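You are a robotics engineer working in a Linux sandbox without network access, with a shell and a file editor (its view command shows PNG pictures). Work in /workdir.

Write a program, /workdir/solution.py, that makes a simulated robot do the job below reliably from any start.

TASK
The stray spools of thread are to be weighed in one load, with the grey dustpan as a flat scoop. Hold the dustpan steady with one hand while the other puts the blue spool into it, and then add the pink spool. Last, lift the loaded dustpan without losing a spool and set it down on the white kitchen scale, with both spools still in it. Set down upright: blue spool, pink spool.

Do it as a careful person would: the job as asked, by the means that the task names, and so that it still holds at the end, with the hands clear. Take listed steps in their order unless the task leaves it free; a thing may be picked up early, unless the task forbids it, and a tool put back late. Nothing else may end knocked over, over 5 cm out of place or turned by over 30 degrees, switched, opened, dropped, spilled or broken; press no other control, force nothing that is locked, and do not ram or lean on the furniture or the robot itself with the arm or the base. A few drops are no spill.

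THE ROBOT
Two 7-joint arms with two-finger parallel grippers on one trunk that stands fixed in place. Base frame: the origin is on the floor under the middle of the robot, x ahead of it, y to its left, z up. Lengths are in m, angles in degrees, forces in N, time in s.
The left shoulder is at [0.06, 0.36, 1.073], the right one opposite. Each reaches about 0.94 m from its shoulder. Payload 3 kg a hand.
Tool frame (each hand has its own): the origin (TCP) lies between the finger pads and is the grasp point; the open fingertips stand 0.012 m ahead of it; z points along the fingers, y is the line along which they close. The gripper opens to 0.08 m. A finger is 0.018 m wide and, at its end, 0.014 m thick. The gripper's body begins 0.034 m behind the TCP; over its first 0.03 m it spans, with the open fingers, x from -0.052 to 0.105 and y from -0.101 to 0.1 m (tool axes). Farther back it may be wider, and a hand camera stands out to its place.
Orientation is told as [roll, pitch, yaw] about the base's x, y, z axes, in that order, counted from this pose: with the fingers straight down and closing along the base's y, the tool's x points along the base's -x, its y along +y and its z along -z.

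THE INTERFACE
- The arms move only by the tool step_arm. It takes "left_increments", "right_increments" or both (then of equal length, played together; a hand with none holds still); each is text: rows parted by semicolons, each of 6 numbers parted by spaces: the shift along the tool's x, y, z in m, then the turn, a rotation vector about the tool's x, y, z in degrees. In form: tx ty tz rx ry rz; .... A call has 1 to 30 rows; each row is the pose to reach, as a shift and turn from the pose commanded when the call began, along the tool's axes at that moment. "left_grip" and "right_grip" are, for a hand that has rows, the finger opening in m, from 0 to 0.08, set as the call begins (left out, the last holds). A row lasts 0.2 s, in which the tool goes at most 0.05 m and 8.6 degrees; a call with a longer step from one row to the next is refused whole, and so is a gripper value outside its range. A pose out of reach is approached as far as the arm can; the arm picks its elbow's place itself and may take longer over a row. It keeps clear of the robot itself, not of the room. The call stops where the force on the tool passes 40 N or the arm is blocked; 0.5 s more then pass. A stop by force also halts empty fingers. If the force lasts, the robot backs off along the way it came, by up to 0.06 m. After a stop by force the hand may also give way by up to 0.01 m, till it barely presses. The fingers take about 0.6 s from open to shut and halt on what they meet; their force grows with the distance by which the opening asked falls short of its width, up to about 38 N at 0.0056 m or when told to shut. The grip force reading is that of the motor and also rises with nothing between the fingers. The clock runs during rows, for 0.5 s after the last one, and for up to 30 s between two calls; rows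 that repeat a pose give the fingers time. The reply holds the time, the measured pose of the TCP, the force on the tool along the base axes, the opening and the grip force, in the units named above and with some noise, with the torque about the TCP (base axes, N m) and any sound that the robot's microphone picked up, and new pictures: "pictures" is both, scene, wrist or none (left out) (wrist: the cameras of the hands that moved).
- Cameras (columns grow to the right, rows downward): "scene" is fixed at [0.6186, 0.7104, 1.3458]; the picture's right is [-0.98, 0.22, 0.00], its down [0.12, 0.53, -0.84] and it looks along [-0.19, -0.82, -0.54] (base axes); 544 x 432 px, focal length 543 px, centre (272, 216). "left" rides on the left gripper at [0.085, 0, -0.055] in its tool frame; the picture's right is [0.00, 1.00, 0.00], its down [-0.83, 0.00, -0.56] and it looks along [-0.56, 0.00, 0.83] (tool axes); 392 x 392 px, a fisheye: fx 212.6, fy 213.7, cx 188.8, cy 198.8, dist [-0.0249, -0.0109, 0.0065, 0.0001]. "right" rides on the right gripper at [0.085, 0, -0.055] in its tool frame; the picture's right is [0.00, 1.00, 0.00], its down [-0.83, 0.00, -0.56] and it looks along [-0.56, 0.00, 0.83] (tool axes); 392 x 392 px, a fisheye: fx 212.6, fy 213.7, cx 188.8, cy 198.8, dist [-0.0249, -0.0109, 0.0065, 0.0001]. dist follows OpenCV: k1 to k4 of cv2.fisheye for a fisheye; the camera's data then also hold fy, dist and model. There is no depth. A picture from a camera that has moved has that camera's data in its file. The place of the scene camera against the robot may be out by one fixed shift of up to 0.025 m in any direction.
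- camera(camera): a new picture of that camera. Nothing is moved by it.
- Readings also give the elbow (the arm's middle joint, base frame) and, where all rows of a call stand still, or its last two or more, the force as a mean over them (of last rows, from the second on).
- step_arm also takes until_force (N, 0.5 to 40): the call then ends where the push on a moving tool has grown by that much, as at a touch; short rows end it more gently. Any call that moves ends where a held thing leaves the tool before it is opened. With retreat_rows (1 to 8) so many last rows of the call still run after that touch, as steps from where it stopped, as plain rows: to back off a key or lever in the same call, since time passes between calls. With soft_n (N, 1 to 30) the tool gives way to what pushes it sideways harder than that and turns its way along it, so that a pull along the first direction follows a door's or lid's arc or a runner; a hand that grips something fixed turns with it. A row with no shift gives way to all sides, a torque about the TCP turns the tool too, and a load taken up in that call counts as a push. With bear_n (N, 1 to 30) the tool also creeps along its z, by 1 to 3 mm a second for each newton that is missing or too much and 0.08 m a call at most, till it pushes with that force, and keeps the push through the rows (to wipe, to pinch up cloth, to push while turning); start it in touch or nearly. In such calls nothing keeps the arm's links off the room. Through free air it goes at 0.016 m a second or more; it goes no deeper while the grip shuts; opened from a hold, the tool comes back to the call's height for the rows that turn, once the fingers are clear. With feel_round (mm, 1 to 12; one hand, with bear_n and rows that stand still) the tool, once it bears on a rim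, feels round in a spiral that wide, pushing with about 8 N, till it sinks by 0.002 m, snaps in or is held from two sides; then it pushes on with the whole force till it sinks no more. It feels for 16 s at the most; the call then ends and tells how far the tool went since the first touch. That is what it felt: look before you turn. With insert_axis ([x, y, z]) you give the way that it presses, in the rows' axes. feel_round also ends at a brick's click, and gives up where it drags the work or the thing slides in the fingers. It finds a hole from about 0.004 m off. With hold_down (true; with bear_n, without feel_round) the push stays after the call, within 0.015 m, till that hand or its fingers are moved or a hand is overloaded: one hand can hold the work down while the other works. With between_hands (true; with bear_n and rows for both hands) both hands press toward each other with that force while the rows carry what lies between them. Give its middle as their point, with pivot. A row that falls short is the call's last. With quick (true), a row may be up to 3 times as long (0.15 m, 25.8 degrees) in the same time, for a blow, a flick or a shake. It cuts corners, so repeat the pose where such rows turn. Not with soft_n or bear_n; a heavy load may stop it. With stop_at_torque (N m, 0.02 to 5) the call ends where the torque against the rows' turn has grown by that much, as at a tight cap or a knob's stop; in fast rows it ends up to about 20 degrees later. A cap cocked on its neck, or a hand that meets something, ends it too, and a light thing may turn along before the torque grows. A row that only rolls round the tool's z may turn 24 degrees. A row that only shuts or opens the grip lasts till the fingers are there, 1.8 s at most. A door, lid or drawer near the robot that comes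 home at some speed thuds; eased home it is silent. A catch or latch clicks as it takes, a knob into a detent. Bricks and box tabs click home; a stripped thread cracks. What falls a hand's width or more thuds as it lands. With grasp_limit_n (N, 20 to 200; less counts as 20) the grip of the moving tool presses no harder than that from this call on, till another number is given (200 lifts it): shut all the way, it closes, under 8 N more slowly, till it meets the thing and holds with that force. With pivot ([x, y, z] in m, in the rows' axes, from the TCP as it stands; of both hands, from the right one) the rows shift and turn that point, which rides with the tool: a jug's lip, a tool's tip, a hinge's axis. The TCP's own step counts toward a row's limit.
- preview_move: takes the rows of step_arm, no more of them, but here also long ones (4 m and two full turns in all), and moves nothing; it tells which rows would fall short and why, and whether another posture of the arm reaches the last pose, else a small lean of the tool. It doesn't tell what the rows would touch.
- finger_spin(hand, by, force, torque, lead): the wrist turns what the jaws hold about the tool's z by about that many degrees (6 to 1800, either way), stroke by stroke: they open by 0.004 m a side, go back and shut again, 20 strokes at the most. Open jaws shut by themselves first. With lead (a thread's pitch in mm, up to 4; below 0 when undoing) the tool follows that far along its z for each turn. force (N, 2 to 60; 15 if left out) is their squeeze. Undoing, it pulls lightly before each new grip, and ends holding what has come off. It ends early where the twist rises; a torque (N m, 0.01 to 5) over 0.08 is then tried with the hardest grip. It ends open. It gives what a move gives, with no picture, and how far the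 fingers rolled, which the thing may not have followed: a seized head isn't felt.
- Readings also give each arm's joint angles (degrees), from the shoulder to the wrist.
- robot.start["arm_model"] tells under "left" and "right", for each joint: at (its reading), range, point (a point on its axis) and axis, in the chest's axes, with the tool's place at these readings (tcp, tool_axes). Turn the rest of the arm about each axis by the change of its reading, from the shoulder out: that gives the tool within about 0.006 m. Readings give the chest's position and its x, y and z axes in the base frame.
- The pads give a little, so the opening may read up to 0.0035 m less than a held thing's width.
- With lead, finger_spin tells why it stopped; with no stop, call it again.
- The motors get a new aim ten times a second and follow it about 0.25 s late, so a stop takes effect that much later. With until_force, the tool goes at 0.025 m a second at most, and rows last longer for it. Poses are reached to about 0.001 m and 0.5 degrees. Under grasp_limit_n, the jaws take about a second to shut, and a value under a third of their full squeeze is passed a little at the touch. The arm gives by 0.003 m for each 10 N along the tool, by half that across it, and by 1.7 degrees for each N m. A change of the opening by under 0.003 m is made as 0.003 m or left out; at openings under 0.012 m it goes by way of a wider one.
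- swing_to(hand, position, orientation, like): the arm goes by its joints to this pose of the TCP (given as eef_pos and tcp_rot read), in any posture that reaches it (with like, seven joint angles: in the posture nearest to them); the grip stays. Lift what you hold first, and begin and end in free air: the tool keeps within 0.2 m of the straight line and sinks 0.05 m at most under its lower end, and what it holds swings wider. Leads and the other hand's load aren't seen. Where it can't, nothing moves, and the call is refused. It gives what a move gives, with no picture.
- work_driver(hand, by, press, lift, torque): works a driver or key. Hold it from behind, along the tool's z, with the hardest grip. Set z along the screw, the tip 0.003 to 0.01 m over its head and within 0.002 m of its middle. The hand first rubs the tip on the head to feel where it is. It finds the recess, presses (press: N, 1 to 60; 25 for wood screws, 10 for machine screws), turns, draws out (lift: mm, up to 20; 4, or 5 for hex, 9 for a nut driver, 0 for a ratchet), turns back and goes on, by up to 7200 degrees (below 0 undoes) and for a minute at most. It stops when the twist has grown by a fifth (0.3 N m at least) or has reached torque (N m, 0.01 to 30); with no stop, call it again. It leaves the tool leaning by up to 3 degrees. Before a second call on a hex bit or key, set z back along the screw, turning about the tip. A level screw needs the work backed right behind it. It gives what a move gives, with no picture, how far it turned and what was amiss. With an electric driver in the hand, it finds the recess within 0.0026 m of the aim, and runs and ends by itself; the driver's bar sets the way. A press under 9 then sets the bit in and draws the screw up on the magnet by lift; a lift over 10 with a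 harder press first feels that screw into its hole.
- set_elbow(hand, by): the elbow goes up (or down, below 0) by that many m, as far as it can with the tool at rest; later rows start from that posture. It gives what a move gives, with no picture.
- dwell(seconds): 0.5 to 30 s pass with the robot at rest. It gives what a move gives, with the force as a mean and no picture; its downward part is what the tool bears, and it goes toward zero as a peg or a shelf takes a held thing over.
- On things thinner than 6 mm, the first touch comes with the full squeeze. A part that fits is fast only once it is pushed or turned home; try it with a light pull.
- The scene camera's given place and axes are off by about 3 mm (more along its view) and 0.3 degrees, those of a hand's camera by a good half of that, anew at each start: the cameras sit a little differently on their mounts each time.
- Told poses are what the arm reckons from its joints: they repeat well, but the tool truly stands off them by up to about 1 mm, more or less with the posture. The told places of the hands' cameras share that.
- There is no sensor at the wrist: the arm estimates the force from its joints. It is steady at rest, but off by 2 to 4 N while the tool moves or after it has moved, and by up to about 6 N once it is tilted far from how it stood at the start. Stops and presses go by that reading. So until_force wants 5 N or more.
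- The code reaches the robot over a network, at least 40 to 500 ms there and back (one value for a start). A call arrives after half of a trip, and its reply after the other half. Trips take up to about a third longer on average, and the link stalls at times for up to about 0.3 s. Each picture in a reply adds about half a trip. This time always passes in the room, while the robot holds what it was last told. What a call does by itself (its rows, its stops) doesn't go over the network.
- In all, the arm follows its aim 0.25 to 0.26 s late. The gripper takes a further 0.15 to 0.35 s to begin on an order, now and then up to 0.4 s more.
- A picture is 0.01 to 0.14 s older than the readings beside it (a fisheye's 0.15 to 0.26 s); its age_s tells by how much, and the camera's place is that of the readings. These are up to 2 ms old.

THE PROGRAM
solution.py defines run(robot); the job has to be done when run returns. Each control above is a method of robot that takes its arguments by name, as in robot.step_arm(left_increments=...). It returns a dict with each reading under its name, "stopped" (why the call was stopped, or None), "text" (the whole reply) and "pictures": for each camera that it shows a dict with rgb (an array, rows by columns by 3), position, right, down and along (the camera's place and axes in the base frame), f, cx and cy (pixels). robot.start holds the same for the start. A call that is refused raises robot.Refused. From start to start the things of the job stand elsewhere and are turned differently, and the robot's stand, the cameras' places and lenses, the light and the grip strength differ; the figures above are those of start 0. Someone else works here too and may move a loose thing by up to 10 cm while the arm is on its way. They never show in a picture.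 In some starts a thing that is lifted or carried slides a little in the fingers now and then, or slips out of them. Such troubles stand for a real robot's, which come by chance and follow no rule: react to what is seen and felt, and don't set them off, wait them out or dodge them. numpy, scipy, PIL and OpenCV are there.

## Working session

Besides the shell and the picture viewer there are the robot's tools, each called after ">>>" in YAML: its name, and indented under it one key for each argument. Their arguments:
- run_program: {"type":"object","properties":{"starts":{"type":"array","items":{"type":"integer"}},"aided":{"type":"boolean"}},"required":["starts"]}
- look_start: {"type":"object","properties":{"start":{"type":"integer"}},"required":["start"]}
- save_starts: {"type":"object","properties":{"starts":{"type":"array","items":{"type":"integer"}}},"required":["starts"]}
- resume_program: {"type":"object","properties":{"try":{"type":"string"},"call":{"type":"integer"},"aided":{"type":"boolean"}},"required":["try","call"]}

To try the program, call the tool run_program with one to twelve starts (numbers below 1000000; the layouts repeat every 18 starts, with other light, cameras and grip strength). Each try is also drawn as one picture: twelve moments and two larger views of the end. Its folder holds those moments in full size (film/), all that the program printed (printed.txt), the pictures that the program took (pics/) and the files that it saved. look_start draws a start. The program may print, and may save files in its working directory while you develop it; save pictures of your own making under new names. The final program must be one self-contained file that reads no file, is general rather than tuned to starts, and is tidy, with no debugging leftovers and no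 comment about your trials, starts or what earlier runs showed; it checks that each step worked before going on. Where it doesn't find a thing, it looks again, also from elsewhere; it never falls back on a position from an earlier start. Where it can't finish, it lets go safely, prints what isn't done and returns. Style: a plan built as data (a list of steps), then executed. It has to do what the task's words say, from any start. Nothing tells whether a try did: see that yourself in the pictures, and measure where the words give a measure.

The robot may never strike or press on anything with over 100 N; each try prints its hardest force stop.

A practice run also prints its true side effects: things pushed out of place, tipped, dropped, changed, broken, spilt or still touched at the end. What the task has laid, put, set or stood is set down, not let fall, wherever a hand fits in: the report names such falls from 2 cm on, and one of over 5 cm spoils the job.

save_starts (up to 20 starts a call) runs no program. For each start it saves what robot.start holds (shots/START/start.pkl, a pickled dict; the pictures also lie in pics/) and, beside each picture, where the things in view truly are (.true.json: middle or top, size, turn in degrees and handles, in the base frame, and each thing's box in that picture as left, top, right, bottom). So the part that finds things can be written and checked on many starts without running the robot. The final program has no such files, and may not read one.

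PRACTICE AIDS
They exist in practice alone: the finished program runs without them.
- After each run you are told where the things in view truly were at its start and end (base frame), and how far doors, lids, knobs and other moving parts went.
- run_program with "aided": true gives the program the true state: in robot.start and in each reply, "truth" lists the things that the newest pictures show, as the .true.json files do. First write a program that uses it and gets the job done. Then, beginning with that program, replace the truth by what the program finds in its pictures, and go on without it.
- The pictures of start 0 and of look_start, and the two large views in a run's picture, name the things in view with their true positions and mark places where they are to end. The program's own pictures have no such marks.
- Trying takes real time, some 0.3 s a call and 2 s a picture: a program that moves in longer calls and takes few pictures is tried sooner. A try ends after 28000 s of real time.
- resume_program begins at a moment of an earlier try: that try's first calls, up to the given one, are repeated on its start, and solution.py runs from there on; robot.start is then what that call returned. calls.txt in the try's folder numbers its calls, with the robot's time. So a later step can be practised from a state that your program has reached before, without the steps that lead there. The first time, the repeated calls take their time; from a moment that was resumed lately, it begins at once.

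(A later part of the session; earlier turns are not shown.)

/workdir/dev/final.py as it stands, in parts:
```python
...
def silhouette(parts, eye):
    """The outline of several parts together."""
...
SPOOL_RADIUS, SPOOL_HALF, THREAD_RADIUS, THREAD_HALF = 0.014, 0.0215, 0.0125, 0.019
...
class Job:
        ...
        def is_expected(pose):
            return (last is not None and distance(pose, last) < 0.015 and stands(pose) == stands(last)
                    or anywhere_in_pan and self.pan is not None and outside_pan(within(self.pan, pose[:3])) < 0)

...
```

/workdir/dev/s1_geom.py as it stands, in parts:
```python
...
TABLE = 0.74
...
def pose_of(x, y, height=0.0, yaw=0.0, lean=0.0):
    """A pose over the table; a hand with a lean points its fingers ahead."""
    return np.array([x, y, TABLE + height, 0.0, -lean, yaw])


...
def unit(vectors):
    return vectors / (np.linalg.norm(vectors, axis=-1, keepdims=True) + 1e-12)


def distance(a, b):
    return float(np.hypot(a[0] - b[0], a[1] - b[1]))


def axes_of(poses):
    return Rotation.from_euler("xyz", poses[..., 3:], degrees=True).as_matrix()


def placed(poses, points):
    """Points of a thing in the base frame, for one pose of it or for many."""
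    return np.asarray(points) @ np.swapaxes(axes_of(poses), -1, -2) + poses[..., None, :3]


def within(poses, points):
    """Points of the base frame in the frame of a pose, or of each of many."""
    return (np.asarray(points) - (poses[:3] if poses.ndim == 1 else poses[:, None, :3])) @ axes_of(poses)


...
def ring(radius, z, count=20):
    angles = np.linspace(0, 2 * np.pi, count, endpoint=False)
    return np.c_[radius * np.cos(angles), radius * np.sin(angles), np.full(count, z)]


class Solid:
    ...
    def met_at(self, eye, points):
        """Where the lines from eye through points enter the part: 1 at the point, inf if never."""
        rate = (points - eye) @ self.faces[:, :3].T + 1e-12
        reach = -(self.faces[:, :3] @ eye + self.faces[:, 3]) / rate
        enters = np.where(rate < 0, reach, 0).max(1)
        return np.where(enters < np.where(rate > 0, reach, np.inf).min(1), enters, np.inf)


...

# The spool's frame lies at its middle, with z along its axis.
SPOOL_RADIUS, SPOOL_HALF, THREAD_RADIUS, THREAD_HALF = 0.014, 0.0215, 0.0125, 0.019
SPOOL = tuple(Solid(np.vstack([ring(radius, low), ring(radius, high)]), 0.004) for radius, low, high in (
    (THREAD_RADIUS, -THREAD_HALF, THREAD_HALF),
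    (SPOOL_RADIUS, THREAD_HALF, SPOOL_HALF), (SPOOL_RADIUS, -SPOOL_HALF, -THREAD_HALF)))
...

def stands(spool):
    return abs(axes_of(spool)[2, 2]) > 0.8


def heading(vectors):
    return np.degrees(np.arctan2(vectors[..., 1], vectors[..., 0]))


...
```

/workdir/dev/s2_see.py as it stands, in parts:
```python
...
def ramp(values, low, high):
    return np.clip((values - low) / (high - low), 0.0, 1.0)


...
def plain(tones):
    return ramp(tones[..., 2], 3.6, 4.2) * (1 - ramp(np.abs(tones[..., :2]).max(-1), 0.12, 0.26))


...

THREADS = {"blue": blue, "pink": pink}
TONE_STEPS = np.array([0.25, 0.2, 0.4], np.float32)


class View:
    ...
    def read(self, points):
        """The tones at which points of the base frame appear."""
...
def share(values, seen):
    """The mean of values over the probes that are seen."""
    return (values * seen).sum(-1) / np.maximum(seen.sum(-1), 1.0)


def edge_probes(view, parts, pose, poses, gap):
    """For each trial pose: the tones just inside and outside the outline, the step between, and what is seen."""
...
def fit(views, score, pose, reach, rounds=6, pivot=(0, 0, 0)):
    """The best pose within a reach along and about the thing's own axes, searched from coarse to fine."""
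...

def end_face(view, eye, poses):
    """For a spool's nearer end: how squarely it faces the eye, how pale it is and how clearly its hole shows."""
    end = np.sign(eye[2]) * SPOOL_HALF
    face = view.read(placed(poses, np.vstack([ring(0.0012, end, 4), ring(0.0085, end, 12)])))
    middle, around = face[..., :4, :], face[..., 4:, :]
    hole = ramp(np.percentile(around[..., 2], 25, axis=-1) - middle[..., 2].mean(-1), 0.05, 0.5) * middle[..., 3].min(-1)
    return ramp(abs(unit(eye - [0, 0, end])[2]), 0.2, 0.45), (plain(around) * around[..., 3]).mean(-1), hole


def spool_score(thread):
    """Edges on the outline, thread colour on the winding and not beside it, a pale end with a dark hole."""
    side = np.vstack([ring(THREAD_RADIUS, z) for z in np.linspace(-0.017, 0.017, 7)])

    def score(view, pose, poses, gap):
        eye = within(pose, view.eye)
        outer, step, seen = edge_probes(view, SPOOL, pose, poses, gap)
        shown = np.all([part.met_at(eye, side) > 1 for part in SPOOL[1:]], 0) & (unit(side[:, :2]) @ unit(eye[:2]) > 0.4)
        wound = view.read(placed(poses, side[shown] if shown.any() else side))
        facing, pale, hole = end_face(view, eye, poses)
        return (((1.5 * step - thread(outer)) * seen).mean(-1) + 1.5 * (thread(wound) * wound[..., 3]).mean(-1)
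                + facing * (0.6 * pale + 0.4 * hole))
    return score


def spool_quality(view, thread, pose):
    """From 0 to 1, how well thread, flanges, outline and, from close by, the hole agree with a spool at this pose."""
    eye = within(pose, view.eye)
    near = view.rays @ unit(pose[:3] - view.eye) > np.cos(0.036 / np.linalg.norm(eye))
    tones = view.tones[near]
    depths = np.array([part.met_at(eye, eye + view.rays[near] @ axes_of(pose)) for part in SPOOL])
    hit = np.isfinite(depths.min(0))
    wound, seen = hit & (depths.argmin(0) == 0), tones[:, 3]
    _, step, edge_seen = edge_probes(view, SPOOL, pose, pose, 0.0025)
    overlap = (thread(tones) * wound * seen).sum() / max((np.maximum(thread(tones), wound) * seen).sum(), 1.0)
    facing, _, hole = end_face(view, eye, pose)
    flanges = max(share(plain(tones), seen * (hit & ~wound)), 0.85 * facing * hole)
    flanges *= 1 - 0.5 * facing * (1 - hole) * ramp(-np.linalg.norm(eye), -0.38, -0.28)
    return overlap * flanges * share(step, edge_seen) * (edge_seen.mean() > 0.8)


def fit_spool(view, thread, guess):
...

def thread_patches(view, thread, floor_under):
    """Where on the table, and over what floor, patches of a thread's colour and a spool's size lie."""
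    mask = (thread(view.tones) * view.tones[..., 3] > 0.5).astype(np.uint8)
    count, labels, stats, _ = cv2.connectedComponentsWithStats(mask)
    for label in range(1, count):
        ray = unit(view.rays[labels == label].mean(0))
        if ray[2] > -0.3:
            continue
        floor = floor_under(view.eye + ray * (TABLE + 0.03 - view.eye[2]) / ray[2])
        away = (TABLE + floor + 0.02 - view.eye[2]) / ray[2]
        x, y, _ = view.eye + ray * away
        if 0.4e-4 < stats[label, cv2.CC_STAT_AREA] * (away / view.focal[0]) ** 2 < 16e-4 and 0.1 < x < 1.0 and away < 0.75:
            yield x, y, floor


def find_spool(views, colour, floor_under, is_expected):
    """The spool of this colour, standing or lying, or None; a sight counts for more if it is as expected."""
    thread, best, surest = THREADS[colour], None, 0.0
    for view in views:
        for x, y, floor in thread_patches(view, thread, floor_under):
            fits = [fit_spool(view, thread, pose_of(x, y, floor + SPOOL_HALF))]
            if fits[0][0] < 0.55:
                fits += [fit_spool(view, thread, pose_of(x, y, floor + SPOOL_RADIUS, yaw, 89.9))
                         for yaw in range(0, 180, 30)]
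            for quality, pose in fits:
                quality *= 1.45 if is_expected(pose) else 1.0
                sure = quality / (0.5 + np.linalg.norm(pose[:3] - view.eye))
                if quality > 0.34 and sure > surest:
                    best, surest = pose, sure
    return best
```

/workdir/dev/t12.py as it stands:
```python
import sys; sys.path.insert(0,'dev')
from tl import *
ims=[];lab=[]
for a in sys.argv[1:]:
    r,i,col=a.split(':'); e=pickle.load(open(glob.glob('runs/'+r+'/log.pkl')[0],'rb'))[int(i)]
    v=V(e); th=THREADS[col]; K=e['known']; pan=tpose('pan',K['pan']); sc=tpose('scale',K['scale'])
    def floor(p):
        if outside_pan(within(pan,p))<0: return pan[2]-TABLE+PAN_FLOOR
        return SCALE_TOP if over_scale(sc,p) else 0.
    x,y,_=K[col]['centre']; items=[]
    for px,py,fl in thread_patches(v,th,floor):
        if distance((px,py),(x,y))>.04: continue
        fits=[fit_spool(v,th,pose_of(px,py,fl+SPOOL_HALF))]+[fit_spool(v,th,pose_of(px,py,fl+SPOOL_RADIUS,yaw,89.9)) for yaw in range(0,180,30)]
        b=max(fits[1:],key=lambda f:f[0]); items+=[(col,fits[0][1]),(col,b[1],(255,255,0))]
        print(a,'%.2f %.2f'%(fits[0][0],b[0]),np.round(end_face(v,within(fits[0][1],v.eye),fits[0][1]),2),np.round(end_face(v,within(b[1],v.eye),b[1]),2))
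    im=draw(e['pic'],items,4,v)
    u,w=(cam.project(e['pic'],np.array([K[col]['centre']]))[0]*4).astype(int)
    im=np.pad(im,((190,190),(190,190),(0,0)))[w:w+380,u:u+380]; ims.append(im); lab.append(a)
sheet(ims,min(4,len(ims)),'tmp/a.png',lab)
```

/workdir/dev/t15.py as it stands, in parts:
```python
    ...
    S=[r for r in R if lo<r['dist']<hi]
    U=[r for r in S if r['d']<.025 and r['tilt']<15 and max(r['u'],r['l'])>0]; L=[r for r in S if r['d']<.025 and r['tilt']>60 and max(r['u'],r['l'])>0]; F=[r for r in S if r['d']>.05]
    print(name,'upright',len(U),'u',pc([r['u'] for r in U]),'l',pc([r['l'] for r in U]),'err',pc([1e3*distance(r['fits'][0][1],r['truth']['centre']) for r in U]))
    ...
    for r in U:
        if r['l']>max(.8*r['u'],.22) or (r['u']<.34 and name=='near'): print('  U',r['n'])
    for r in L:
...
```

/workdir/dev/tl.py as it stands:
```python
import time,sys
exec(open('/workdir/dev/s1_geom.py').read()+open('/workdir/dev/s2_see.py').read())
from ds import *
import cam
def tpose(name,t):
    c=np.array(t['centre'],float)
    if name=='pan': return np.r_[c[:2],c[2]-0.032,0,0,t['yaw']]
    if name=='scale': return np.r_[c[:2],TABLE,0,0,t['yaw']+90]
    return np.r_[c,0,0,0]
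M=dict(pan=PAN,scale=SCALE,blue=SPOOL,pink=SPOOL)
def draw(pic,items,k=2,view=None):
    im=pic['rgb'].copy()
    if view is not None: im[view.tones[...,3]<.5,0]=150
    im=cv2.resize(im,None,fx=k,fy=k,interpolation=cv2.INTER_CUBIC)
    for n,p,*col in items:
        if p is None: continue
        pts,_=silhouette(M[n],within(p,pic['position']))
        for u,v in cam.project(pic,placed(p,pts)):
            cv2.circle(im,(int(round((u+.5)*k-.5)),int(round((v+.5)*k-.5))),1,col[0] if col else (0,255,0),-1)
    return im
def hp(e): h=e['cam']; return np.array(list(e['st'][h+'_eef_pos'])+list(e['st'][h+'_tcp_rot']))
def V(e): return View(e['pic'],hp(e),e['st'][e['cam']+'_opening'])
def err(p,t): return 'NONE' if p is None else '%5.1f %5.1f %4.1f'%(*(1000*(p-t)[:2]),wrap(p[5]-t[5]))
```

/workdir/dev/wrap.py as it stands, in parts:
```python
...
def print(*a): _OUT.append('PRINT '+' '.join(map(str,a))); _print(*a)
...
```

View /workdir/tmp/a.png

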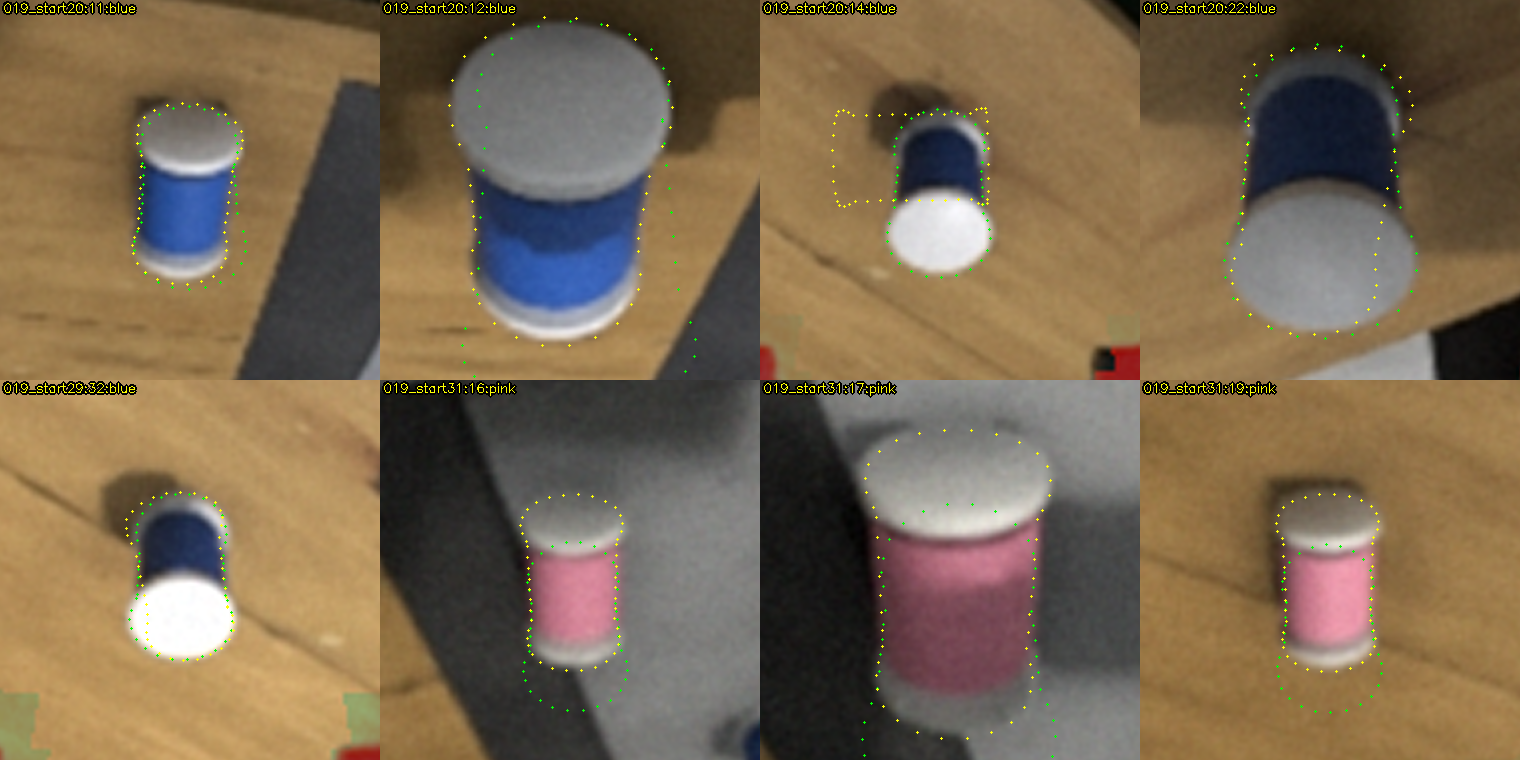

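```bash
cd /workdir
sed -n 1,75p runs/019_start29/trace.txt | grep -vE "grip |wait" | cut -c1-175
```

```text
1 t=1.8 survey/look_from/travel l [0.4193, 0.2499, 1.0797] [0.0, -0.1, 0.0] op 0.0800 F [-0.6, -2.3, 0.0] q [16, -31, 1, 148, 0, 63, 17]  
2 LOOK#0 left survey/look_from/look
3 t=3.4 survey/look_from/travel r [0.4195, -0.1799, 1.0797] [-0.1, -0.2, 0.0] op 0.0800 F [0.8, -0.3, 0.8] q [26, -26, 1, 144, 0, 62, 26]  
4 LOOK#1 right survey/look_from/look
   SEE pan [0.383, 0.23, 0.74, 0.0, 0.0, -89.389] q [0.9  1.57] err -1.7 0.6 yaw -0.4 tilt 0
   SEE scale [0.693, -0.223, 0.74, 0.0, 0.0, 359.857] q [0.98 2.  ] err -1.6 -3.4 yaw -0.1 tilt 0
   SEE blue [0.492, -0.119, 0.762, 0.0, 0.0, 0.0] q 0.61  err -4.0 -1.4 tilt 0
   SEE pink [0.544, -0.013, 0.762, 0.0, 0.0, 0.0] q 0.61  err -3.3 -1.7 tilt 0
6 t=9.7 hold_pan/straddle_handle/approach/look_from/travel l [0.3828, 0.2794, 0.9697] [-0.1, -0.1, -89.2] op 0.0499 F [-1.7, -1.0, 1.7] q [15, -30, -1, 165, 0, 45, -75]  
7 LOOK#2 left hold_pan/straddle_handle/approach/look_from/look
   SEE pan [0.384, 0.233, 0.74, 0.0, 0.0, -89.418] q [0.91 0.96] err -1.0 3.9 yaw -0.4 tilt 0
8 t=13.0 hold_pan/straddle_handle/approach/reach/move l [0.383, 0.3735, 0.8607] [0.0, -14.7, -89.8] op 0.0499 F [-1.6, -2.0, 1.3] q [23, -11, -30, 168, 22, 25, -117]  
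9 LOOK#3 left hold_pan/straddle_handle/approach/look
   SEE pan [0.382, 0.234, 0.74, 0.0, 0.0, -90.074] q [0.9  0.74] err -2.7 4.8 yaw -1.1 tilt 0
11 LOOK#4 left hold_pan/straddle_handle/approach/look
   SEE pan [0.382, 0.234, 0.74, 0.0, 0.0, -89.995] q [0.92 0.74] err -2.6 4.8 yaw -1.0 tilt 0
12 t=19.4 hold_pan/straddle_handle/feel/move l [0.3824, 0.3736, 0.7899] [0.3, -15.1, -89.8] op 0.0499 F [0.5, -1.2, 0.3] q [30, 10, -28, 161, 66, 22, -152]  
14 t=22.8 hold_pan/check_pan/look_from/travel r [0.3821, 0.0993, 0.9195] [-0.2, 0.2, 90.1] op 0.0800 F [-0.1, -0.2, -0.4] q [53, 14, 2, 124, -1, 42, -34]  
15 LOOK#5 right hold_pan/check_pan/look_from/look
   SEE pan [0.387, 0.226, 0.74, 0.0, 0.0, -90.001] q [0.83 0.92] err 3.6 -2.6 yaw -0.0 tilt 0
   LOADING_MOVE [-0.029, 0.492, -0.119, 0.764, 0.0, 0.0, 50.0, 0.056, 0.427, 0.161, 0.768, 0.0, 0.0, 89.999] 
17 t=27.1 load/take_spool/approach/look_from/travel r [0.4537, -0.1652, 0.9] [0.0, 0.2, 49.9] op 0.0561 F [-0.2, 0.5, 0.3] q [37, -1, -11, 149, 0, 32, -23]  
18 LOOK#6 right load/take_spool/approach/look_from/look
   SEE blue [0.499, -0.12, 0.762, 0.0, 0.0, 0.0] q 0.59  err 3.3 -2.2 tilt 0
   LOADING_MOVE [-0.028, 0.499, -0.12, 0.764, 0.0, 0.0, 40.0, 0.056, 0.427, 0.161, 0.768, 0.0, 0.0, 89.999] 
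19 t=30.4 load/take_spool/approach/reach/move r [0.4991, -0.1207, 0.8159] [0.1, -0.2, 40.1] op 0.0561 F [-0.1, -0.2, 0.4] q [37, 20, -8, 137, 7, 23, -17]  
20 LOOK#7 right load/take_spool/approach/look
   SEE blue None q  
22 LOOK#8 right load/take_spool/approach/look
   SEE blue None q  
   LOADING_MOVE [-0.028, 0.499, -0.12, 0.764, 0.0, 0.0, 40.0, 0.056, 0.427, 0.161, 0.768, 0.0, 0.0, 89.999] 
23 t=34.1 load/take_spool/approach/look_from/travel/rise/move r [0.4988, -0.1198, 0.9001] [0.1, -0.2, 40.1] op 0.0561 F [-0.2, -1.4, -1.2] q [38, 8, -9, 137, 2, 35, -13]  
24 t=35.4 load/take_spool/approach/look_from/travel r [0.4534, -0.159, 0.8997] [0.1, -0.1, 40.1] op 0.0561 F [0.0, 0.5, 0.6] q [37, 0, -10, 148, 0, 32, -13]  
25 LOOK#9 right load/take_spool/approach/look_from/look
   SEE blue None q  
   LOADING_MOVE [-0.028, 0.499, -0.12, 0.764, 0.0, 0.0, 40.0, 0.056, 0.427, 0.161, 0.768, 0.0, 0.0, 89.999] 
26 t=37.6 load/take_spool/approach/reach/move r [0.4989, -0.1206, 0.8162] [0.1, 0.0, 40.1] op 0.0561 F [-1.3, -0.8, 1.0] q [36, 20, -7, 137, 6, 24, -16]  
27 LOOK#10 right load/take_spool/approach/look
   SEE blue None q  
29 LOOK#11 right load/take_spool/approach/look
   SEE blue None q  
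   LOADING_MOVE [-0.028, 0.499, -0.12, 0.764, 0.0, 0.0, 40.0, 0.056, 0.427, 0.161, 0.768, 0.0, 0.0, 89.999] 
30 t=41.3 load/take_spool/approach/look_from/travel/rise/move r [0.499, -0.1204, 0.9005] [0.1, 0.0, 40.1] op 0.0561 F [0.2, -0.2, 0.3] q [37, 8, -8, 137, 2, 35, -13]  
31 t=42.5 load/take_spool/approach/look_from/travel r [0.4538, -0.1587, 0.9002] [0.1, -0.1, 40.1] op 0.0561 F [0.4, 1.1, 0.9] q [36, 0, -9, 148, 0, 32, -13]  
32 LOOK#12 right load/take_spool/approach/look_from/look
   SEE blue None q  
   LOADING_MOVE [-0.028, 0.499, -0.12, 0.764, 0.0, 0.0, 40.0, 0.056, 0.427, 0.161, 0.768, 0.0, 0.0, 89.999] 
33 t=44.7 load/take_spool/approach/reach/move r [0.4981, -0.1204, 0.8156] [0.1, 0.0, 40.1] op 0.0561 F [0.2, -0.6, 0.7] q [35, 20, -6, 137, 5, 23, -15]  
34 LOOK#13 right load/take_spool/approach/look
   SEE blue None q  
36 LOOK#14 right load/take_spool/approach/look
   SEE blue None q  
   LOADING_MOVE [-0.028, 0.499, -0.12, 0.764, 0.0, 0.0, 40.0, 0.056, 0.427, 0.161, 0.768, 0.0, 0.0, 89.999] 
37 t=48.4 load/take_spool/approach/look_from/travel/rise/move r [0.4988, -0.1205, 0.9001] [0.1, 0.0, 40.1] op 0.0561 F [0.3, -0.4, -0.8] q [36, 8, -7, 137, 2, 35, -13]  
38 t=49.7 load/take_spool/approach/look_from/travel r [0.4533, -0.1589, 0.8997] [0.1, -0.1, 40.1] op 0.0561 F [0.4, 0.7, 1.0] q [35, 0, -8, 148, 0, 32, -13]  
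39 LOOK#15 right load/take_spool/approach/look_from/look
   SEE blue None q  
   LOADING_MOVE [-0.028, 0.499, -0.12, 0.764, 0.0, 0.0, 40.0, 0.056, 0.427, 0.161, 0.768, 0.0, 0.0, 89.999] 
40 t=51.9 load/take_spool/approach/reach/move r [0.4995, -0.1206, 0.8163] [0.1, 0.0, 40.1] op 0.0561 F [0.2, -0.7, 0.5] q [34, 20, -5, 137, 4, 24, -15]  
41 LOOK#16 right load/take_spool/approach/look
   SEE blue None q  
43 LOOK#17 right load/take_spool/approach/look
   SEE blue None q  
PRINT Trouble: the right hand lost sight of what it was going for.
44 t=55.6 let_go/rise/move r [0.4993, -0.1196, 0.9] [0.1, 0.0, 40.1] op 0.0561 F [1.1, 0.3, -0.9] q [35, 8, -6, 137, 2, 35, -13]  
46 t=58.5 let_go/travel r [0.3998, -0.3998, 1.0204] [-0.1, 0.0, 35.0] op 0.0561 F [0.4, -0.4, 1.1] q [-6, -34, -1, 159, 0, 55, -41]  
```

```bash
cd /workdir; python - <<'E'
s=open('dev/s1_geom.py').read()
s=s.replace("""        return np.where(enters < np.where(rate > 0, reach, np.inf).min(1), enters, np.inf)""","""        leaves = np.where(rate > 0, reach, np.inf).min(1)
        return np.where((0 < enters) & (enters < leaves), enters, np.inf)""")
s=s.replace("# The spool's frame lies at its middle, with z along its axis.","# The spool's frame lies at its middle, with z along its axis toward the top, the end with the hole.")
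s=s.replace('''def stands(spool):
    return abs(axes_of(spool)[2, 2]) > 0.8
''','''def top_of(pose):
    return axes_of(pose)[:, 2]


def stands(spool):
    return abs(top_of(spool)[2]) > 0.8


def alike(one, other, tolerance):
    """Whether two poses of a thing are at the same place and the same way up."""
    return distance(one, other) < tolerance and top_of(one) @ top_of(other) > 0.9
''')
open('dev/s1_geom.py','w').write(s)
s=open('dev/s2_see.py').read()
a=s.index('def end_face(')
s=s[:a]+'''def end_face(view, eye, poses):
    """For a spool's nearer end: how squarely it faces the eye, how pale it is and how clearly a hole shows."""
    end = np.sign(eye[2]) * SPOOL_HALF
    face = view.read(placed(poses, np.vstack([ring(0.0012, end, 4), ring(0.0085, end, 12)])))
    middle, around = face[..., :4, :], face[..., 4:, :]
    hole = ramp(np.percentile(around[..., 2], 25, axis=-1) - middle[..., 2].mean(-1), 0.05, 0.5)
    facing = ramp(abs(unit(eye - [0, 0, end])[2]), 0.2, 0.45)
    return facing, (plain(around) * around[..., 3]).mean(-1), hole * middle[..., 3].min(-1)


def spool_score(thread):
    """Edges on the outline, thread colour on the winding and not beside it, a pale end with a dark hole."""
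    side = np.vstack([ring(THREAD_RADIUS, z) for z in np.linspace(-0.017, 0.017, 7)])

    def score(view, pose, poses, gap):
        eye = within(pose, view.eye)
        outer, step, seen = edge_probes(view, SPOOL, pose, poses, gap)
        shown = np.all([part.met_at(eye, side) > 1 for part in SPOOL[1:]], 0)
        shown &= unit(side[:, :2]) @ unit(eye[:2]) > 0.4
        wound = view.read(placed(poses, side[shown] if shown.any() else side))
        facing, pale, hole = end_face(view, eye, poses)
        return (((1.5 * step - thread(outer)) * seen).mean(-1) + WT * (thread(wound) * wound[..., 3]).mean(-1)
                + facing * (0.6 * pale + 0.4 * hole))
    return score


def spool_quality(view, thread, pose):
    """From 0 to 1, how well thread, flanges, outline and, from close by, the hole agree with a spool at this pose."""
    eye = within(pose, view.eye)
    near = view.rays @ unit(pose[:3] - view.eye) > np.cos(0.036 / np.linalg.norm(eye))
    tones = view.tones[near]
    depths = np.array([part.met_at(eye, eye + view.rays[near] @ axes_of(pose)) for part in SPOOL])
    hit = np.isfinite(depths.min(0))
    wound, seen = hit & (depths.argmin(0) == 0), tones[:, 3]
    _, step, edge_seen = edge_probes(view, SPOOL, pose, pose, 0.0025)
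    overlap = (thread(tones) * wound * seen).sum() / max((np.maximum(thread(tones), wound) * seen).sum(), 1.0)
    facing, _, hole = end_face(view, eye, pose)
    flanges = max(share(plain(tones), seen * (hit & ~wound)), 0.85 * facing * hole)
    if stands(pose):
        flanges *= 1 - 0.5 * facing * (1 - hole) * (1 - ramp(np.linalg.norm(eye), HOLE_RANGE, HOLE_RANGE + 0.1))
    return overlap * flanges * share(step, edge_seen) * (edge_seen.mean() > 0.8)


def fit_spool(view, thread, guess):
    reach = (0.02, 0.02, 0, 0, 0, 0) if stands(guess) else (0, 0.012, 0.02, 22, 0, 0)
    pose = fit([view], spool_score(thread), guess, reach)
    return spool_quality(view, thread, pose), pose


def right_way_round(view, spool, last):
    """A lying spool's pose with its top where the hole shows it to be, or else where it last was."""
    eye = within(spool, view.eye)
    facing, _, hole = end_face(view, eye, spool)
    if facing > 0.9 and np.linalg.norm(eye) < HOLE_RANGE:
        wrong = (hole > 0.4) != (eye[2] > 0)
    else:
        wrong = last is not None and top_of(spool) @ top_of(last) < 0
    return pose_of(*spool[:2], spool[2] - TABLE, heading(top_of(spool)) + 180 * (not wrong), 89.9)


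'''+s[s.index('def thread_patches('):s.index('def find_spool(')]+'''def find_spool(views, colour, floor_under, last, is_expected):
    """The spool of this colour, standing or lying, or None; a sight counts for more if it is as expected."""
    thread, best, surest = THREADS[colour], None, 0.0
    for view in views:
        for x, y, floor in thread_patches(view, thread, floor_under):
            fits = [fit_spool(view, thread, pose_of(x, y, floor + SPOOL_HALF))]
            if fits[0][0] < 0.55:
                fits += [fit_spool(view, thread, pose_of(x, y, floor + SPOOL_RADIUS, yaw, 89.9))
                         for yaw in range(0, 180, 30)]
            for quality, pose in fits:
                quality *= 1.45 if is_expected(pose) else 1.0
                sure = quality / (0.5 + np.linalg.norm(pose[:3] - view.eye))
                if quality > 0.34 and sure > surest:
                    best, surest = pose if stands(pose) else right_way_round(view, pose, last), sure
    return best
'''
s=s.replace('THREADS = {"blue": blue, "pink": pink}\n','THREADS = {"blue": blue, "pink": pink}\nHOLE_RANGE = 0.3\nWT = float(__import__("os").environ.get("WT", 1.5))\n')
open('dev/s2_see.py','w').write(s)
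E
cat > dev/t16.py <<'E'
import sys; sys.path.insert(0,'dev')
from tl import *
p=pose_of(0,0,0,30,89.9); print(top_of(p),heading(top_of(p)))
E
python dev/t16.py
export OMP_NUM_THREADS=1 OPENBLAS_NUM_THREADS=1; for w in 1.5 3; do echo WT $w; WT=$w python dev/t13.py tmp/fits$w.pkl 017_start46 017_start39 018 019_start18 019_start20 019_start21 019_start29 019_start31 019_start25; python dev/t15.py tmp/fits$w.pkl; done
```

```text
[-0.86602408 -0.49999924  0.00174533] -150.0
WT 1.5
527
near upright 145 u [0.   0.   0.4  0.58 0.7  0.75 0.76] l [0.01 0.03 0.04 0.06 0.25 0.42 0.44] err [ 0.29  0.36  0.61  2.44  4.57  7.49 11.71]
near lying 68 u [0.03 0.03 0.03 0.17 0.3  0.47 0.53] l [0.04 0.05 0.06 0.55 0.67 0.8  0.81] err [ 0.76  1.12  2.07  3.92  7.61 10.82 12.18]
near false 24 [0.   0.   0.01 0.1  0.19 0.26 0.28]
  U 017_start39:10 pink 0.26 load/approach/look u 0.00 l 0.08
  U 017_start39:11 pink 0.26 load/approach/look u 0.00 l 0.07
  U 017_start46:2 blue 0.29 survey/look u 0.28 l 0.02
  U 018_start46:15 blue 0.19 stand_up/take_spool/approach u 0.00 l 0.29
  U 018_start46:16 blue 0.19 stand_up/take_spool/approach u 0.00 l 0.28
  U 019_start21:16 pink 0.15 stand_up/take_spool/approach u 0.33 l 0.22
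  U 019_start21:23 pink 0.16 load/take_spool/approach/loo u 0.00 l 0.21
  U 019_start21:24 pink 0.16 load/take_spool/approach/loo u 0.00 l 0.19
  U 019_start25:6 blue 0.24 load/take_spool/approach/loo u 0.31 l 0.03
  U 019_start25:14 pink 0.29 stand_up/look_from/look u 0.00 l 0.10
  U 019_start31:6 pink 0.22 hold_pan/check_pan/look_from u 0.00 l 0.01
  U 019_start31:10 pink 0.22 load/check_pan/look_from/loo u 0.00 l 0.01
  L 017_start46:73 pink 0.23 hold_pan/look_into_pan/look u 0.03 l 0.28
  L 017_start46:82 pink 0.23 hold_pan/look_into_pan/look u 0.04 l 0.28
  L 017_start46:91 pink 0.23 hold_pan/look_into_pan/look u 0.03 l 0.28
  L 017_start46:100 pink 0.23 hold_pan/look_into_pan/look u 0.04 l 0.30
  L 019_start20:14 blue 0.24 stand_up/look_from/look u 0.29 l 0.06
  L 019_start20:21 blue 0.24 load/take_spool/approach/loo u 0.26 l 0.05
  L 019_start20:22 blue 0.14 load/take_spool/approach/loo u 0.30 l 0.04
  L 019_start20:23 blue 0.14 load/take_spool/approach/loo u 0.31 l 0.06
  L 019_start20:24 blue 0.26 load/check_pan/look_from/loo u 0.24 l 0.22
  L 019_start20:28 blue 0.26 load/check_pan/look_from/loo u 0.27 l 0.23
  L 019_start29:32 blue 0.24 stand_up/look_from/look u 0.30 l 0.07
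  L 019_start29:39 blue 0.24 load/take_spool/approach/loo u 0.27 l 0.06
  L 019_start29:40 blue 0.14 load/take_spool/approach/loo u 0.36 l 0.06
  L 019_start29:41 blue 0.14 load/take_spool/approach/loo u 0.36 l 0.06
  L 019_start29:42 blue 0.27 load/check_pan/look_from/loo u 0.28 l 0.23
  L 019_start29:44 blue 0.28 load/take_spool/approach/loo u 0.52 l 0.39
  L 019_start29:45 blue 0.28 load/take_spool/approach/loo u 0.53 l 0.39
  L 019_start29:46 blue 0.26 load/check_pan/look_from/loo u 0.27 l 0.21
  F 019_start20:11 blue 0.23 stand_up/take_spool/approach u 0.03 l 0.28 0.15
far upright 123 u [0.   0.   0.08 0.49 0.61 0.63 0.67] l [0.01 0.02 0.04 0.14 0.33 0.47 0.52] err [ 0.38  0.72  2.15  3.43  8.   14.06 27.01]
far lying 42 u [0.   0.   0.05 0.14 0.42 0.55 0.63] l [0.03 0.12 0.25 0.5  0.59 0.62 0.64] err [ 0.56  1.98  2.71  4.39  7.26 11.27 12.78]
far false 98 [0.   0.   0.   0.12 0.23 0.27 0.32]
  U 017_start39:13 blue 0.31 load/approach/look u 0.49 l 0.45
  U 017_start39:56 blue 0.42 survey/look u 0.41 l 0.34
  U 017_start39:66 blue 0.42 survey/look u 0.37 l 0.32
  U 017_start46:47 blue 0.30 load/approach/look u 0.00 l 0.48
  U 017_start46:56 blue 0.30 load/approach/look u 0.55 l 0.47
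  U 018_start46:26 blue 0.37 load/take_spool/approach/loo u 0.00 l 0.29
  U 019_start18:10 blue 0.49 load/take_spool/approach/loo u 0.57 l 0.47
  U 019_start21:26 blue 0.54 load/take_spool/approach/loo u 0.48 l 0.52
  U 019_start31:12 blue 0.31 load/take_spool/approach/loo u 0.00 l 0.26
  U 019_start31:13 blue 0.31 load/take_spool/approach/loo u 0.00 l 0.29
  U 019_start31:30 blue 0.35 load/take_spool/approach/loo u 0.43 l 0.45
  L 019_start20:15 blue 0.48 survey/look_from/look u 0.54 l 0.14
  L 019_start20:16 blue 0.40 survey/look_from/look u 0.28 l 0.03
  L 019_start20:50 blue 0.37 weigh/check_pan/look_from/lo u 0.44 l 0.23
  L 019_start20:51 blue 0.37 weigh/look u 0.43 l 0.23
  L 019_start29:33 blue 0.51 survey/look_from/look u 0.63 l 0.14
  L 019_start29:43 blue 0.36 load/take_spool/approach/loo u 0.51 l 0.40
  F 017_start39:9 blue 0.62 load/approach/look u 0.00 l 0.32 0.51
  F 017_start39:115 blue 0.67 survey/look u 0.27 l 0.23 0.92
  F 019_start20:14 pink 0.50 stand_up/look_from/look u 0.25 l 0.21 0.56
  F 019_start25:14 blue 0.63 stand_up/look_from/look u 0.09 l 0.29 0.52
WT 3
527
near upright 146 u [0.   0.   0.34 0.57 0.68 0.74 0.75] l [0.01 0.03 0.04 0.07 0.27 0.42 0.44] err [ 0.22  0.37  0.62  2.57  4.7   7.58 11.1 ]
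near lying 68 u [0.02 0.03 0.03 0.17 0.3  0.48 0.54] l [0.04 0.05 0.08 0.52 0.67 0.79 0.81] err [ 0.8   0.91  1.85  4.25  6.87 10.52 12.2 ]
near false 24 [0.   0.   0.   0.1  0.19 0.23 0.26]
  U 017_start39:10 pink 0.26 load/approach/look u 0.00 l 0.07
  U 017_start39:11 pink 0.26 load/approach/look u 0.00 l 0.06
  U 017_start46:2 blue 0.29 survey/look u 0.27 l 0.04
  U 018_start46:15 blue 0.19 stand_up/take_spool/approach u 0.00 l 0.36
  U 018_start46:16 blue 0.19 stand_up/take_spool/approach u 0.00 l 0.36
  U 019_start21:16 pink 0.15 stand_up/take_spool/approach u 0.33 l 0.22
  U 019_start21:23 pink 0.16 load/take_spool/approach/loo u 0.00 l 0.22
  U 019_start21:24 pink 0.16 load/take_spool/approach/loo u 0.00 l 0.17
  U 019_start25:6 blue 0.24 load/take_spool/approach/loo u 0.31 l 0.03
  U 019_start25:14 pink 0.29 stand_up/look_from/look u 0.00 l 0.10
  U 019_start29:23 pink 0.27 hold_pan/check_pan/look_from u 0.00 l 0.09
  U 019_start29:38 pink 0.28 hold_pan/check_pan/look_from u 0.00 l 0.09
  U 019_start31:6 pink 0.22 hold_pan/check_pan/look_from u 0.00 l 0.01
  U 019_start31:10 pink 0.22 load/check_pan/look_from/loo u 0.00 l 0.01
  U 019_start31:29 pink 0.23 hold_pan/check_pan/look_from u 0.00 l 0.04
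  L 017_start46:55 pink 0.23 hold_pan/look_into_pan/look u 0.05 l 0.31
  L 017_start46:82 pink 0.23 hold_pan/look_into_pan/look u 0.04 l 0.29
  L 017_start46:91 pink 0.23 hold_pan/look_into_pan/look u 0.03 l 0.30
  L 017_start46:100 pink 0.23 hold_pan/look_into_pan/look u 0.04 l 0.32
  L 019_start20:14 blue 0.24 stand_up/look_from/look u 0.29 l 0.08
  L 019_start20:21 blue 0.24 load/take_spool/approach/loo u 0.26 l 0.05
  L 019_start20:22 blue 0.14 load/take_spool/approach/loo u 0.30 l 0.04
  L 019_start20:23 blue 0.14 load/take_spool/approach/loo u 0.30 l 0.05
  L 019_start20:24 blue 0.26 load/check_pan/look_from/loo u 0.24 l 0.22
  L 019_start20:28 blue 0.26 load/check_pan/look_from/loo u 0.25 l 0.23
  L 019_start29:32 blue 0.24 stand_up/look_from/look u 0.30 l 0.08
  L 019_start29:39 blue 0.24 load/take_spool/approach/loo u 0.27 l 0.06
  L 019_start29:40 blue 0.14 load/take_spool/approach/loo u 0.35 l 0.06
  L 019_start29:41 blue 0.14 load/take_spool/approach/loo u 0.36 l 0.06
  L 019_start29:42 blue 0.27 load/check_pan/look_from/loo u 0.28 l 0.24
  L 019_start29:44 blue 0.28 load/take_spool/approach/loo u 0.54 l 0.39
  L 019_start29:45 blue 0.28 load/take_spool/approach/loo u 0.54 l 0.39
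  L 019_start29:46 blue 0.26 load/check_pan/look_from/loo u 0.27 l 0.24
  F 019_start20:11 blue 0.23 stand_up/take_spool/approach u 0.03 l 0.26 0.15
far upright 124 u [0.   0.   0.06 0.49 0.6  0.63 0.66] l [0.01 0.02 0.05 0.14 0.33 0.46 0.52] err [ 0.44  0.64  2.09  3.47  8.31 13.96 30.26]
far lying 42 u [0.   0.   0.05 0.15 0.41 0.54 0.55] l [0.03 0.12 0.25 0.49 0.58 0.63 0.63] err [ 0.35  1.86  2.83  4.3   6.9  11.46 13.33]
far false 98 [0.   0.   0.   0.1  0.23 0.26 0.3 ]
  U 017_start39:13 blue 0.31 load/approach/look u 0.49 l 0.46
  U 017_start39:56 blue 0.42 survey/look u 0.40 l 0.34
  U 017_start39:66 blue 0.42 survey/look u 0.36 l 0.31
  U 017_start46:47 blue 0.30 load/approach/look u 0.00 l 0.46
  U 017_start46:56 blue 0.30 load/approach/look u 0.52 l 0.47
  U 018_start46:26 blue 0.37 load/take_spool/approach/loo u 0.00 l 0.35
  U 018_start46:30 blue 0.45 weigh/look_from/look u 0.53 l 0.46
  U 019_start18:10 blue 0.49 load/take_spool/approach/loo u 0.55 l 0.46
  U 019_start21:26 blue 0.54 load/take_spool/approach/loo u 0.46 l 0.52
  U 019_start31:12 blue 0.31 load/take_spool/approach/loo u 0.00 l 0.23
  U 019_start31:13 blue 0.31 load/take_spool/approach/loo u 0.00 l 0.23
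  U 019_start31:30 blue 0.35 load/take_spool/approach/loo u 0.43 l 0.46
  L 019_start20:15 blue 0.48 survey/look_from/look u 0.54 l 0.14
  L 019_start20:16 blue 0.40 survey/look_from/look u 0.26 l 0.03
  L 019_start20:50 blue 0.37 weigh/check_pan/look_from/lo u 0.41 l 0.23
  L 019_start20:51 blue 0.37 weigh/look u 0.41 l 0.23
  L 019_start29:33 blue 0.51 survey/look_from/look u 0.55 l 0.14
  L 019_start29:43 blue 0.36 load/take_spool/approach/loo u 0.51 l 0.41
  F 017_start39:9 blue 0.62 load/approach/look u 0.00 l 0.30 0.51
  F 017_start39:85 blue 0.67 survey/look u 0.24 l 0.25 0.92
  F 017_start39:95 blue 0.67 survey/look u 0.23 l 0.26 0.93
  F 019_start25:14 blue 0.63 stand_up/look_from/look u 0.09 l 0.27 0.52
```

```bash
cd /workdir; python - <<'E'
s=open('dev/s2_see.py').read()
a=s.index('def spool_score(thread):'); b=s.index('def spool_quality(')
s=s[:a]+'''def spool_score(thread):
    """Edges on the outline, thread colour on the winding and nowhere else, a pale end with a dark hole."""
    winding = np.vstack([ring(THREAD_RADIUS, z) for z in np.linspace(-0.017, 0.017, 7)])
    rims = np.vstack([ring(SPOOL_RADIUS, z) for z in (-0.0205, 0.0205)])

    def threaded(view, eye, poses, points):
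        shown = np.all([part.met_at(eye, points) > 0.99 for part in SPOOL], 0)
        shown &= unit(points[:, :2]) @ unit(eye[:2]) > 0.4
        tones = view.read(placed(poses, points))
        return share(thread(tones) * tones[..., 3], shown)

    def score(view, pose, poses, gap):
        eye = within(pose, view.eye)
        outer, step, seen = edge_probes(view, SPOOL, pose, poses, gap)
        facing, pale, hole = end_face(view, eye, poses)
        return (((1.5 * step - thread(outer)) * seen).mean(-1) + facing * (0.6 * pale + 0.4 * hole)
                + WT * threaded(view, eye, poses, winding) - WR * threaded(view, eye, poses, rims))
    return score


'''+s[b:]
s=s.replace('''    return overlap * flanges * share(step, edge_seen) * (edge_seen.mean() > 0.8)
''','''    at_end = silhouette(SPOOL, eye)[0][:, 2] * np.sign(eye[2]) > THREAD_HALF
    edges = share(step, edge_seen * (1 + WE * facing * at_end))
    return overlap * flanges * edges * (edge_seen.mean() > 0.8)
''')
s=s.replace('WT = float(__import__("os").environ.get("WT", 1.5))\n','WT, WR, WE = eval(__import__("os").environ.get("WT", "2,1,3"))\n')
open('dev/s2_see.py','w').write(s)
s=open('dev/t15.py').read()
s=s.replace("r['tilt']>60 and","120>r['tilt']>60 and").replace("or (r['u']<.34 and name=='near')","or (0<r['u']<.34 and name=='near')")
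open('dev/t15.py','w').write(s)
E
export OMP_NUM_THREADS=1 OPENBLAS_NUM_THREADS=1; for w in 2,1,3; do echo WT $w; WT=$w python dev/t13.py tmp/fits.pkl 017_start46 017_start39 018 019_start18 019_start20 019_start21 019_start29 019_start31 019_start25; python dev/t15.py tmp/fits.pkl; done;  python dev/t12.py 017_start46:73:pink 017_start46:91:pink 017_start46:2:blue 019_start25:6:blue 019_start21:16:pink 019_start21:26:blue 017_start39:13:blue 019_start31:30:blue
```

```text
WT 2,1,3
527
near upright 147 u [0.   0.   0.34 0.58 0.69 0.74 0.75] l [0.01 0.02 0.03 0.06 0.23 0.32 0.33] err [ 0.24  0.35  0.64  2.6   4.8   7.5  11.19]
near lying 54 u [0.02 0.02 0.03 0.09 0.15 0.2  0.2 ] l [0.27 0.29 0.38 0.57 0.71 0.81 0.81] err [0.85 0.9  1.84 3.6  5.72 6.94 7.63]
near false 24 [0.   0.   0.   0.1  0.21 0.25 0.28]
  U 017_start46:2 blue 0.29 survey/look u 0.28 l 0.02
  U 018_start46:15 blue 0.19 stand_up/take_spool/approach u 0.00 l 0.30
  U 018_start46:16 blue 0.19 stand_up/take_spool/approach u 0.00 l 0.30
  U 019_start21:16 pink 0.15 stand_up/take_spool/approach u 0.34 l 0.17
  U 019_start25:6 blue 0.24 load/take_spool/approach/loo u 0.32 l 0.03
  L 017_start46:73 pink 0.23 hold_pan/look_into_pan/look u 0.02 l 0.32
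  L 017_start46:82 pink 0.23 hold_pan/look_into_pan/look u 0.03 l 0.33
  L 017_start46:100 pink 0.23 hold_pan/look_into_pan/look u 0.03 l 0.29
  L 019_start21:14 blue 0.23 stand_up/take_spool/approach u 0.07 l 0.27
  F 019_start20:11 blue 0.23 stand_up/take_spool/approach u 0.03 l 0.28 0.15
far upright 124 u [0.   0.   0.06 0.49 0.61 0.63 0.67] l [0.01 0.02 0.04 0.11 0.25 0.33 0.36] err [ 0.37  0.72  2.02  3.48  7.16 13.65 24.31]
far lying 36 u [0.   0.   0.03 0.05 0.14 0.2  0.24] l [0.34 0.35 0.36 0.5  0.58 0.62 0.64] err [ 0.42  1.5   2.42  3.77  5.25  7.82 11.1 ]
far false 98 [0.   0.   0.   0.08 0.23 0.28 0.35]
  U 017_start39:56 blue 0.42 survey/look u 0.36 l 0.29
  U 017_start46:47 blue 0.30 load/approach/look u 0.00 l 0.32
  F 017_start39:9 blue 0.62 load/approach/look u 0.00 l 0.35 0.51
  F 017_start39:48 blue 0.67 survey/look u 0.27 l 0.23 0.87
  F 017_start39:85 blue 0.67 survey/look u 0.28 l 0.23 0.92
  F 017_start39:95 blue 0.67 survey/look u 0.25 l 0.24 0.93
  F 017_start39:105 blue 0.68 survey/look u 0.28 l 0.24 0.93
  F 017_start39:115 blue 0.67 survey/look u 0.27 l 0.23 0.92
  F 019_start21:17 blue 0.63 stand_up/look_from/look u 0.11 l 0.25 0.52
  F 019_start25:14 blue 0.63 stand_up/look_from/look u 0.09 l 0.28 0.52
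017_start46:73:pink 0.02 0.32 [1.   0.44 0.  ] [0.01 0.08 0.  ]
017_start46:91:pink 0.03 0.38 [1.   0.39 0.  ] [0.17 0.72 0.  ]
017_start46:2:blue 0.28 0.02 [1. 1. 1.] [0.   0.57 0.  ]
019_start25:6:blue 0.32 0.03 [1. 1. 1.] [0.   0.62 0.  ]
019_start21:16:pink 0.34 0.17 [0.32 1.   0.  ] [1.   0.2  0.95]
019_start21:26:blue 0.49 0.35 [0.49 1.   0.  ] [1. 1. 0.]
017_start39:13:blue 0.52 0.33 [1.   1.   0.84] [1.   0.94 0.15]
019_start31:30:blue 0.45 0.33 [1. 1. 0.] [1.   0.93 0.  ]
```

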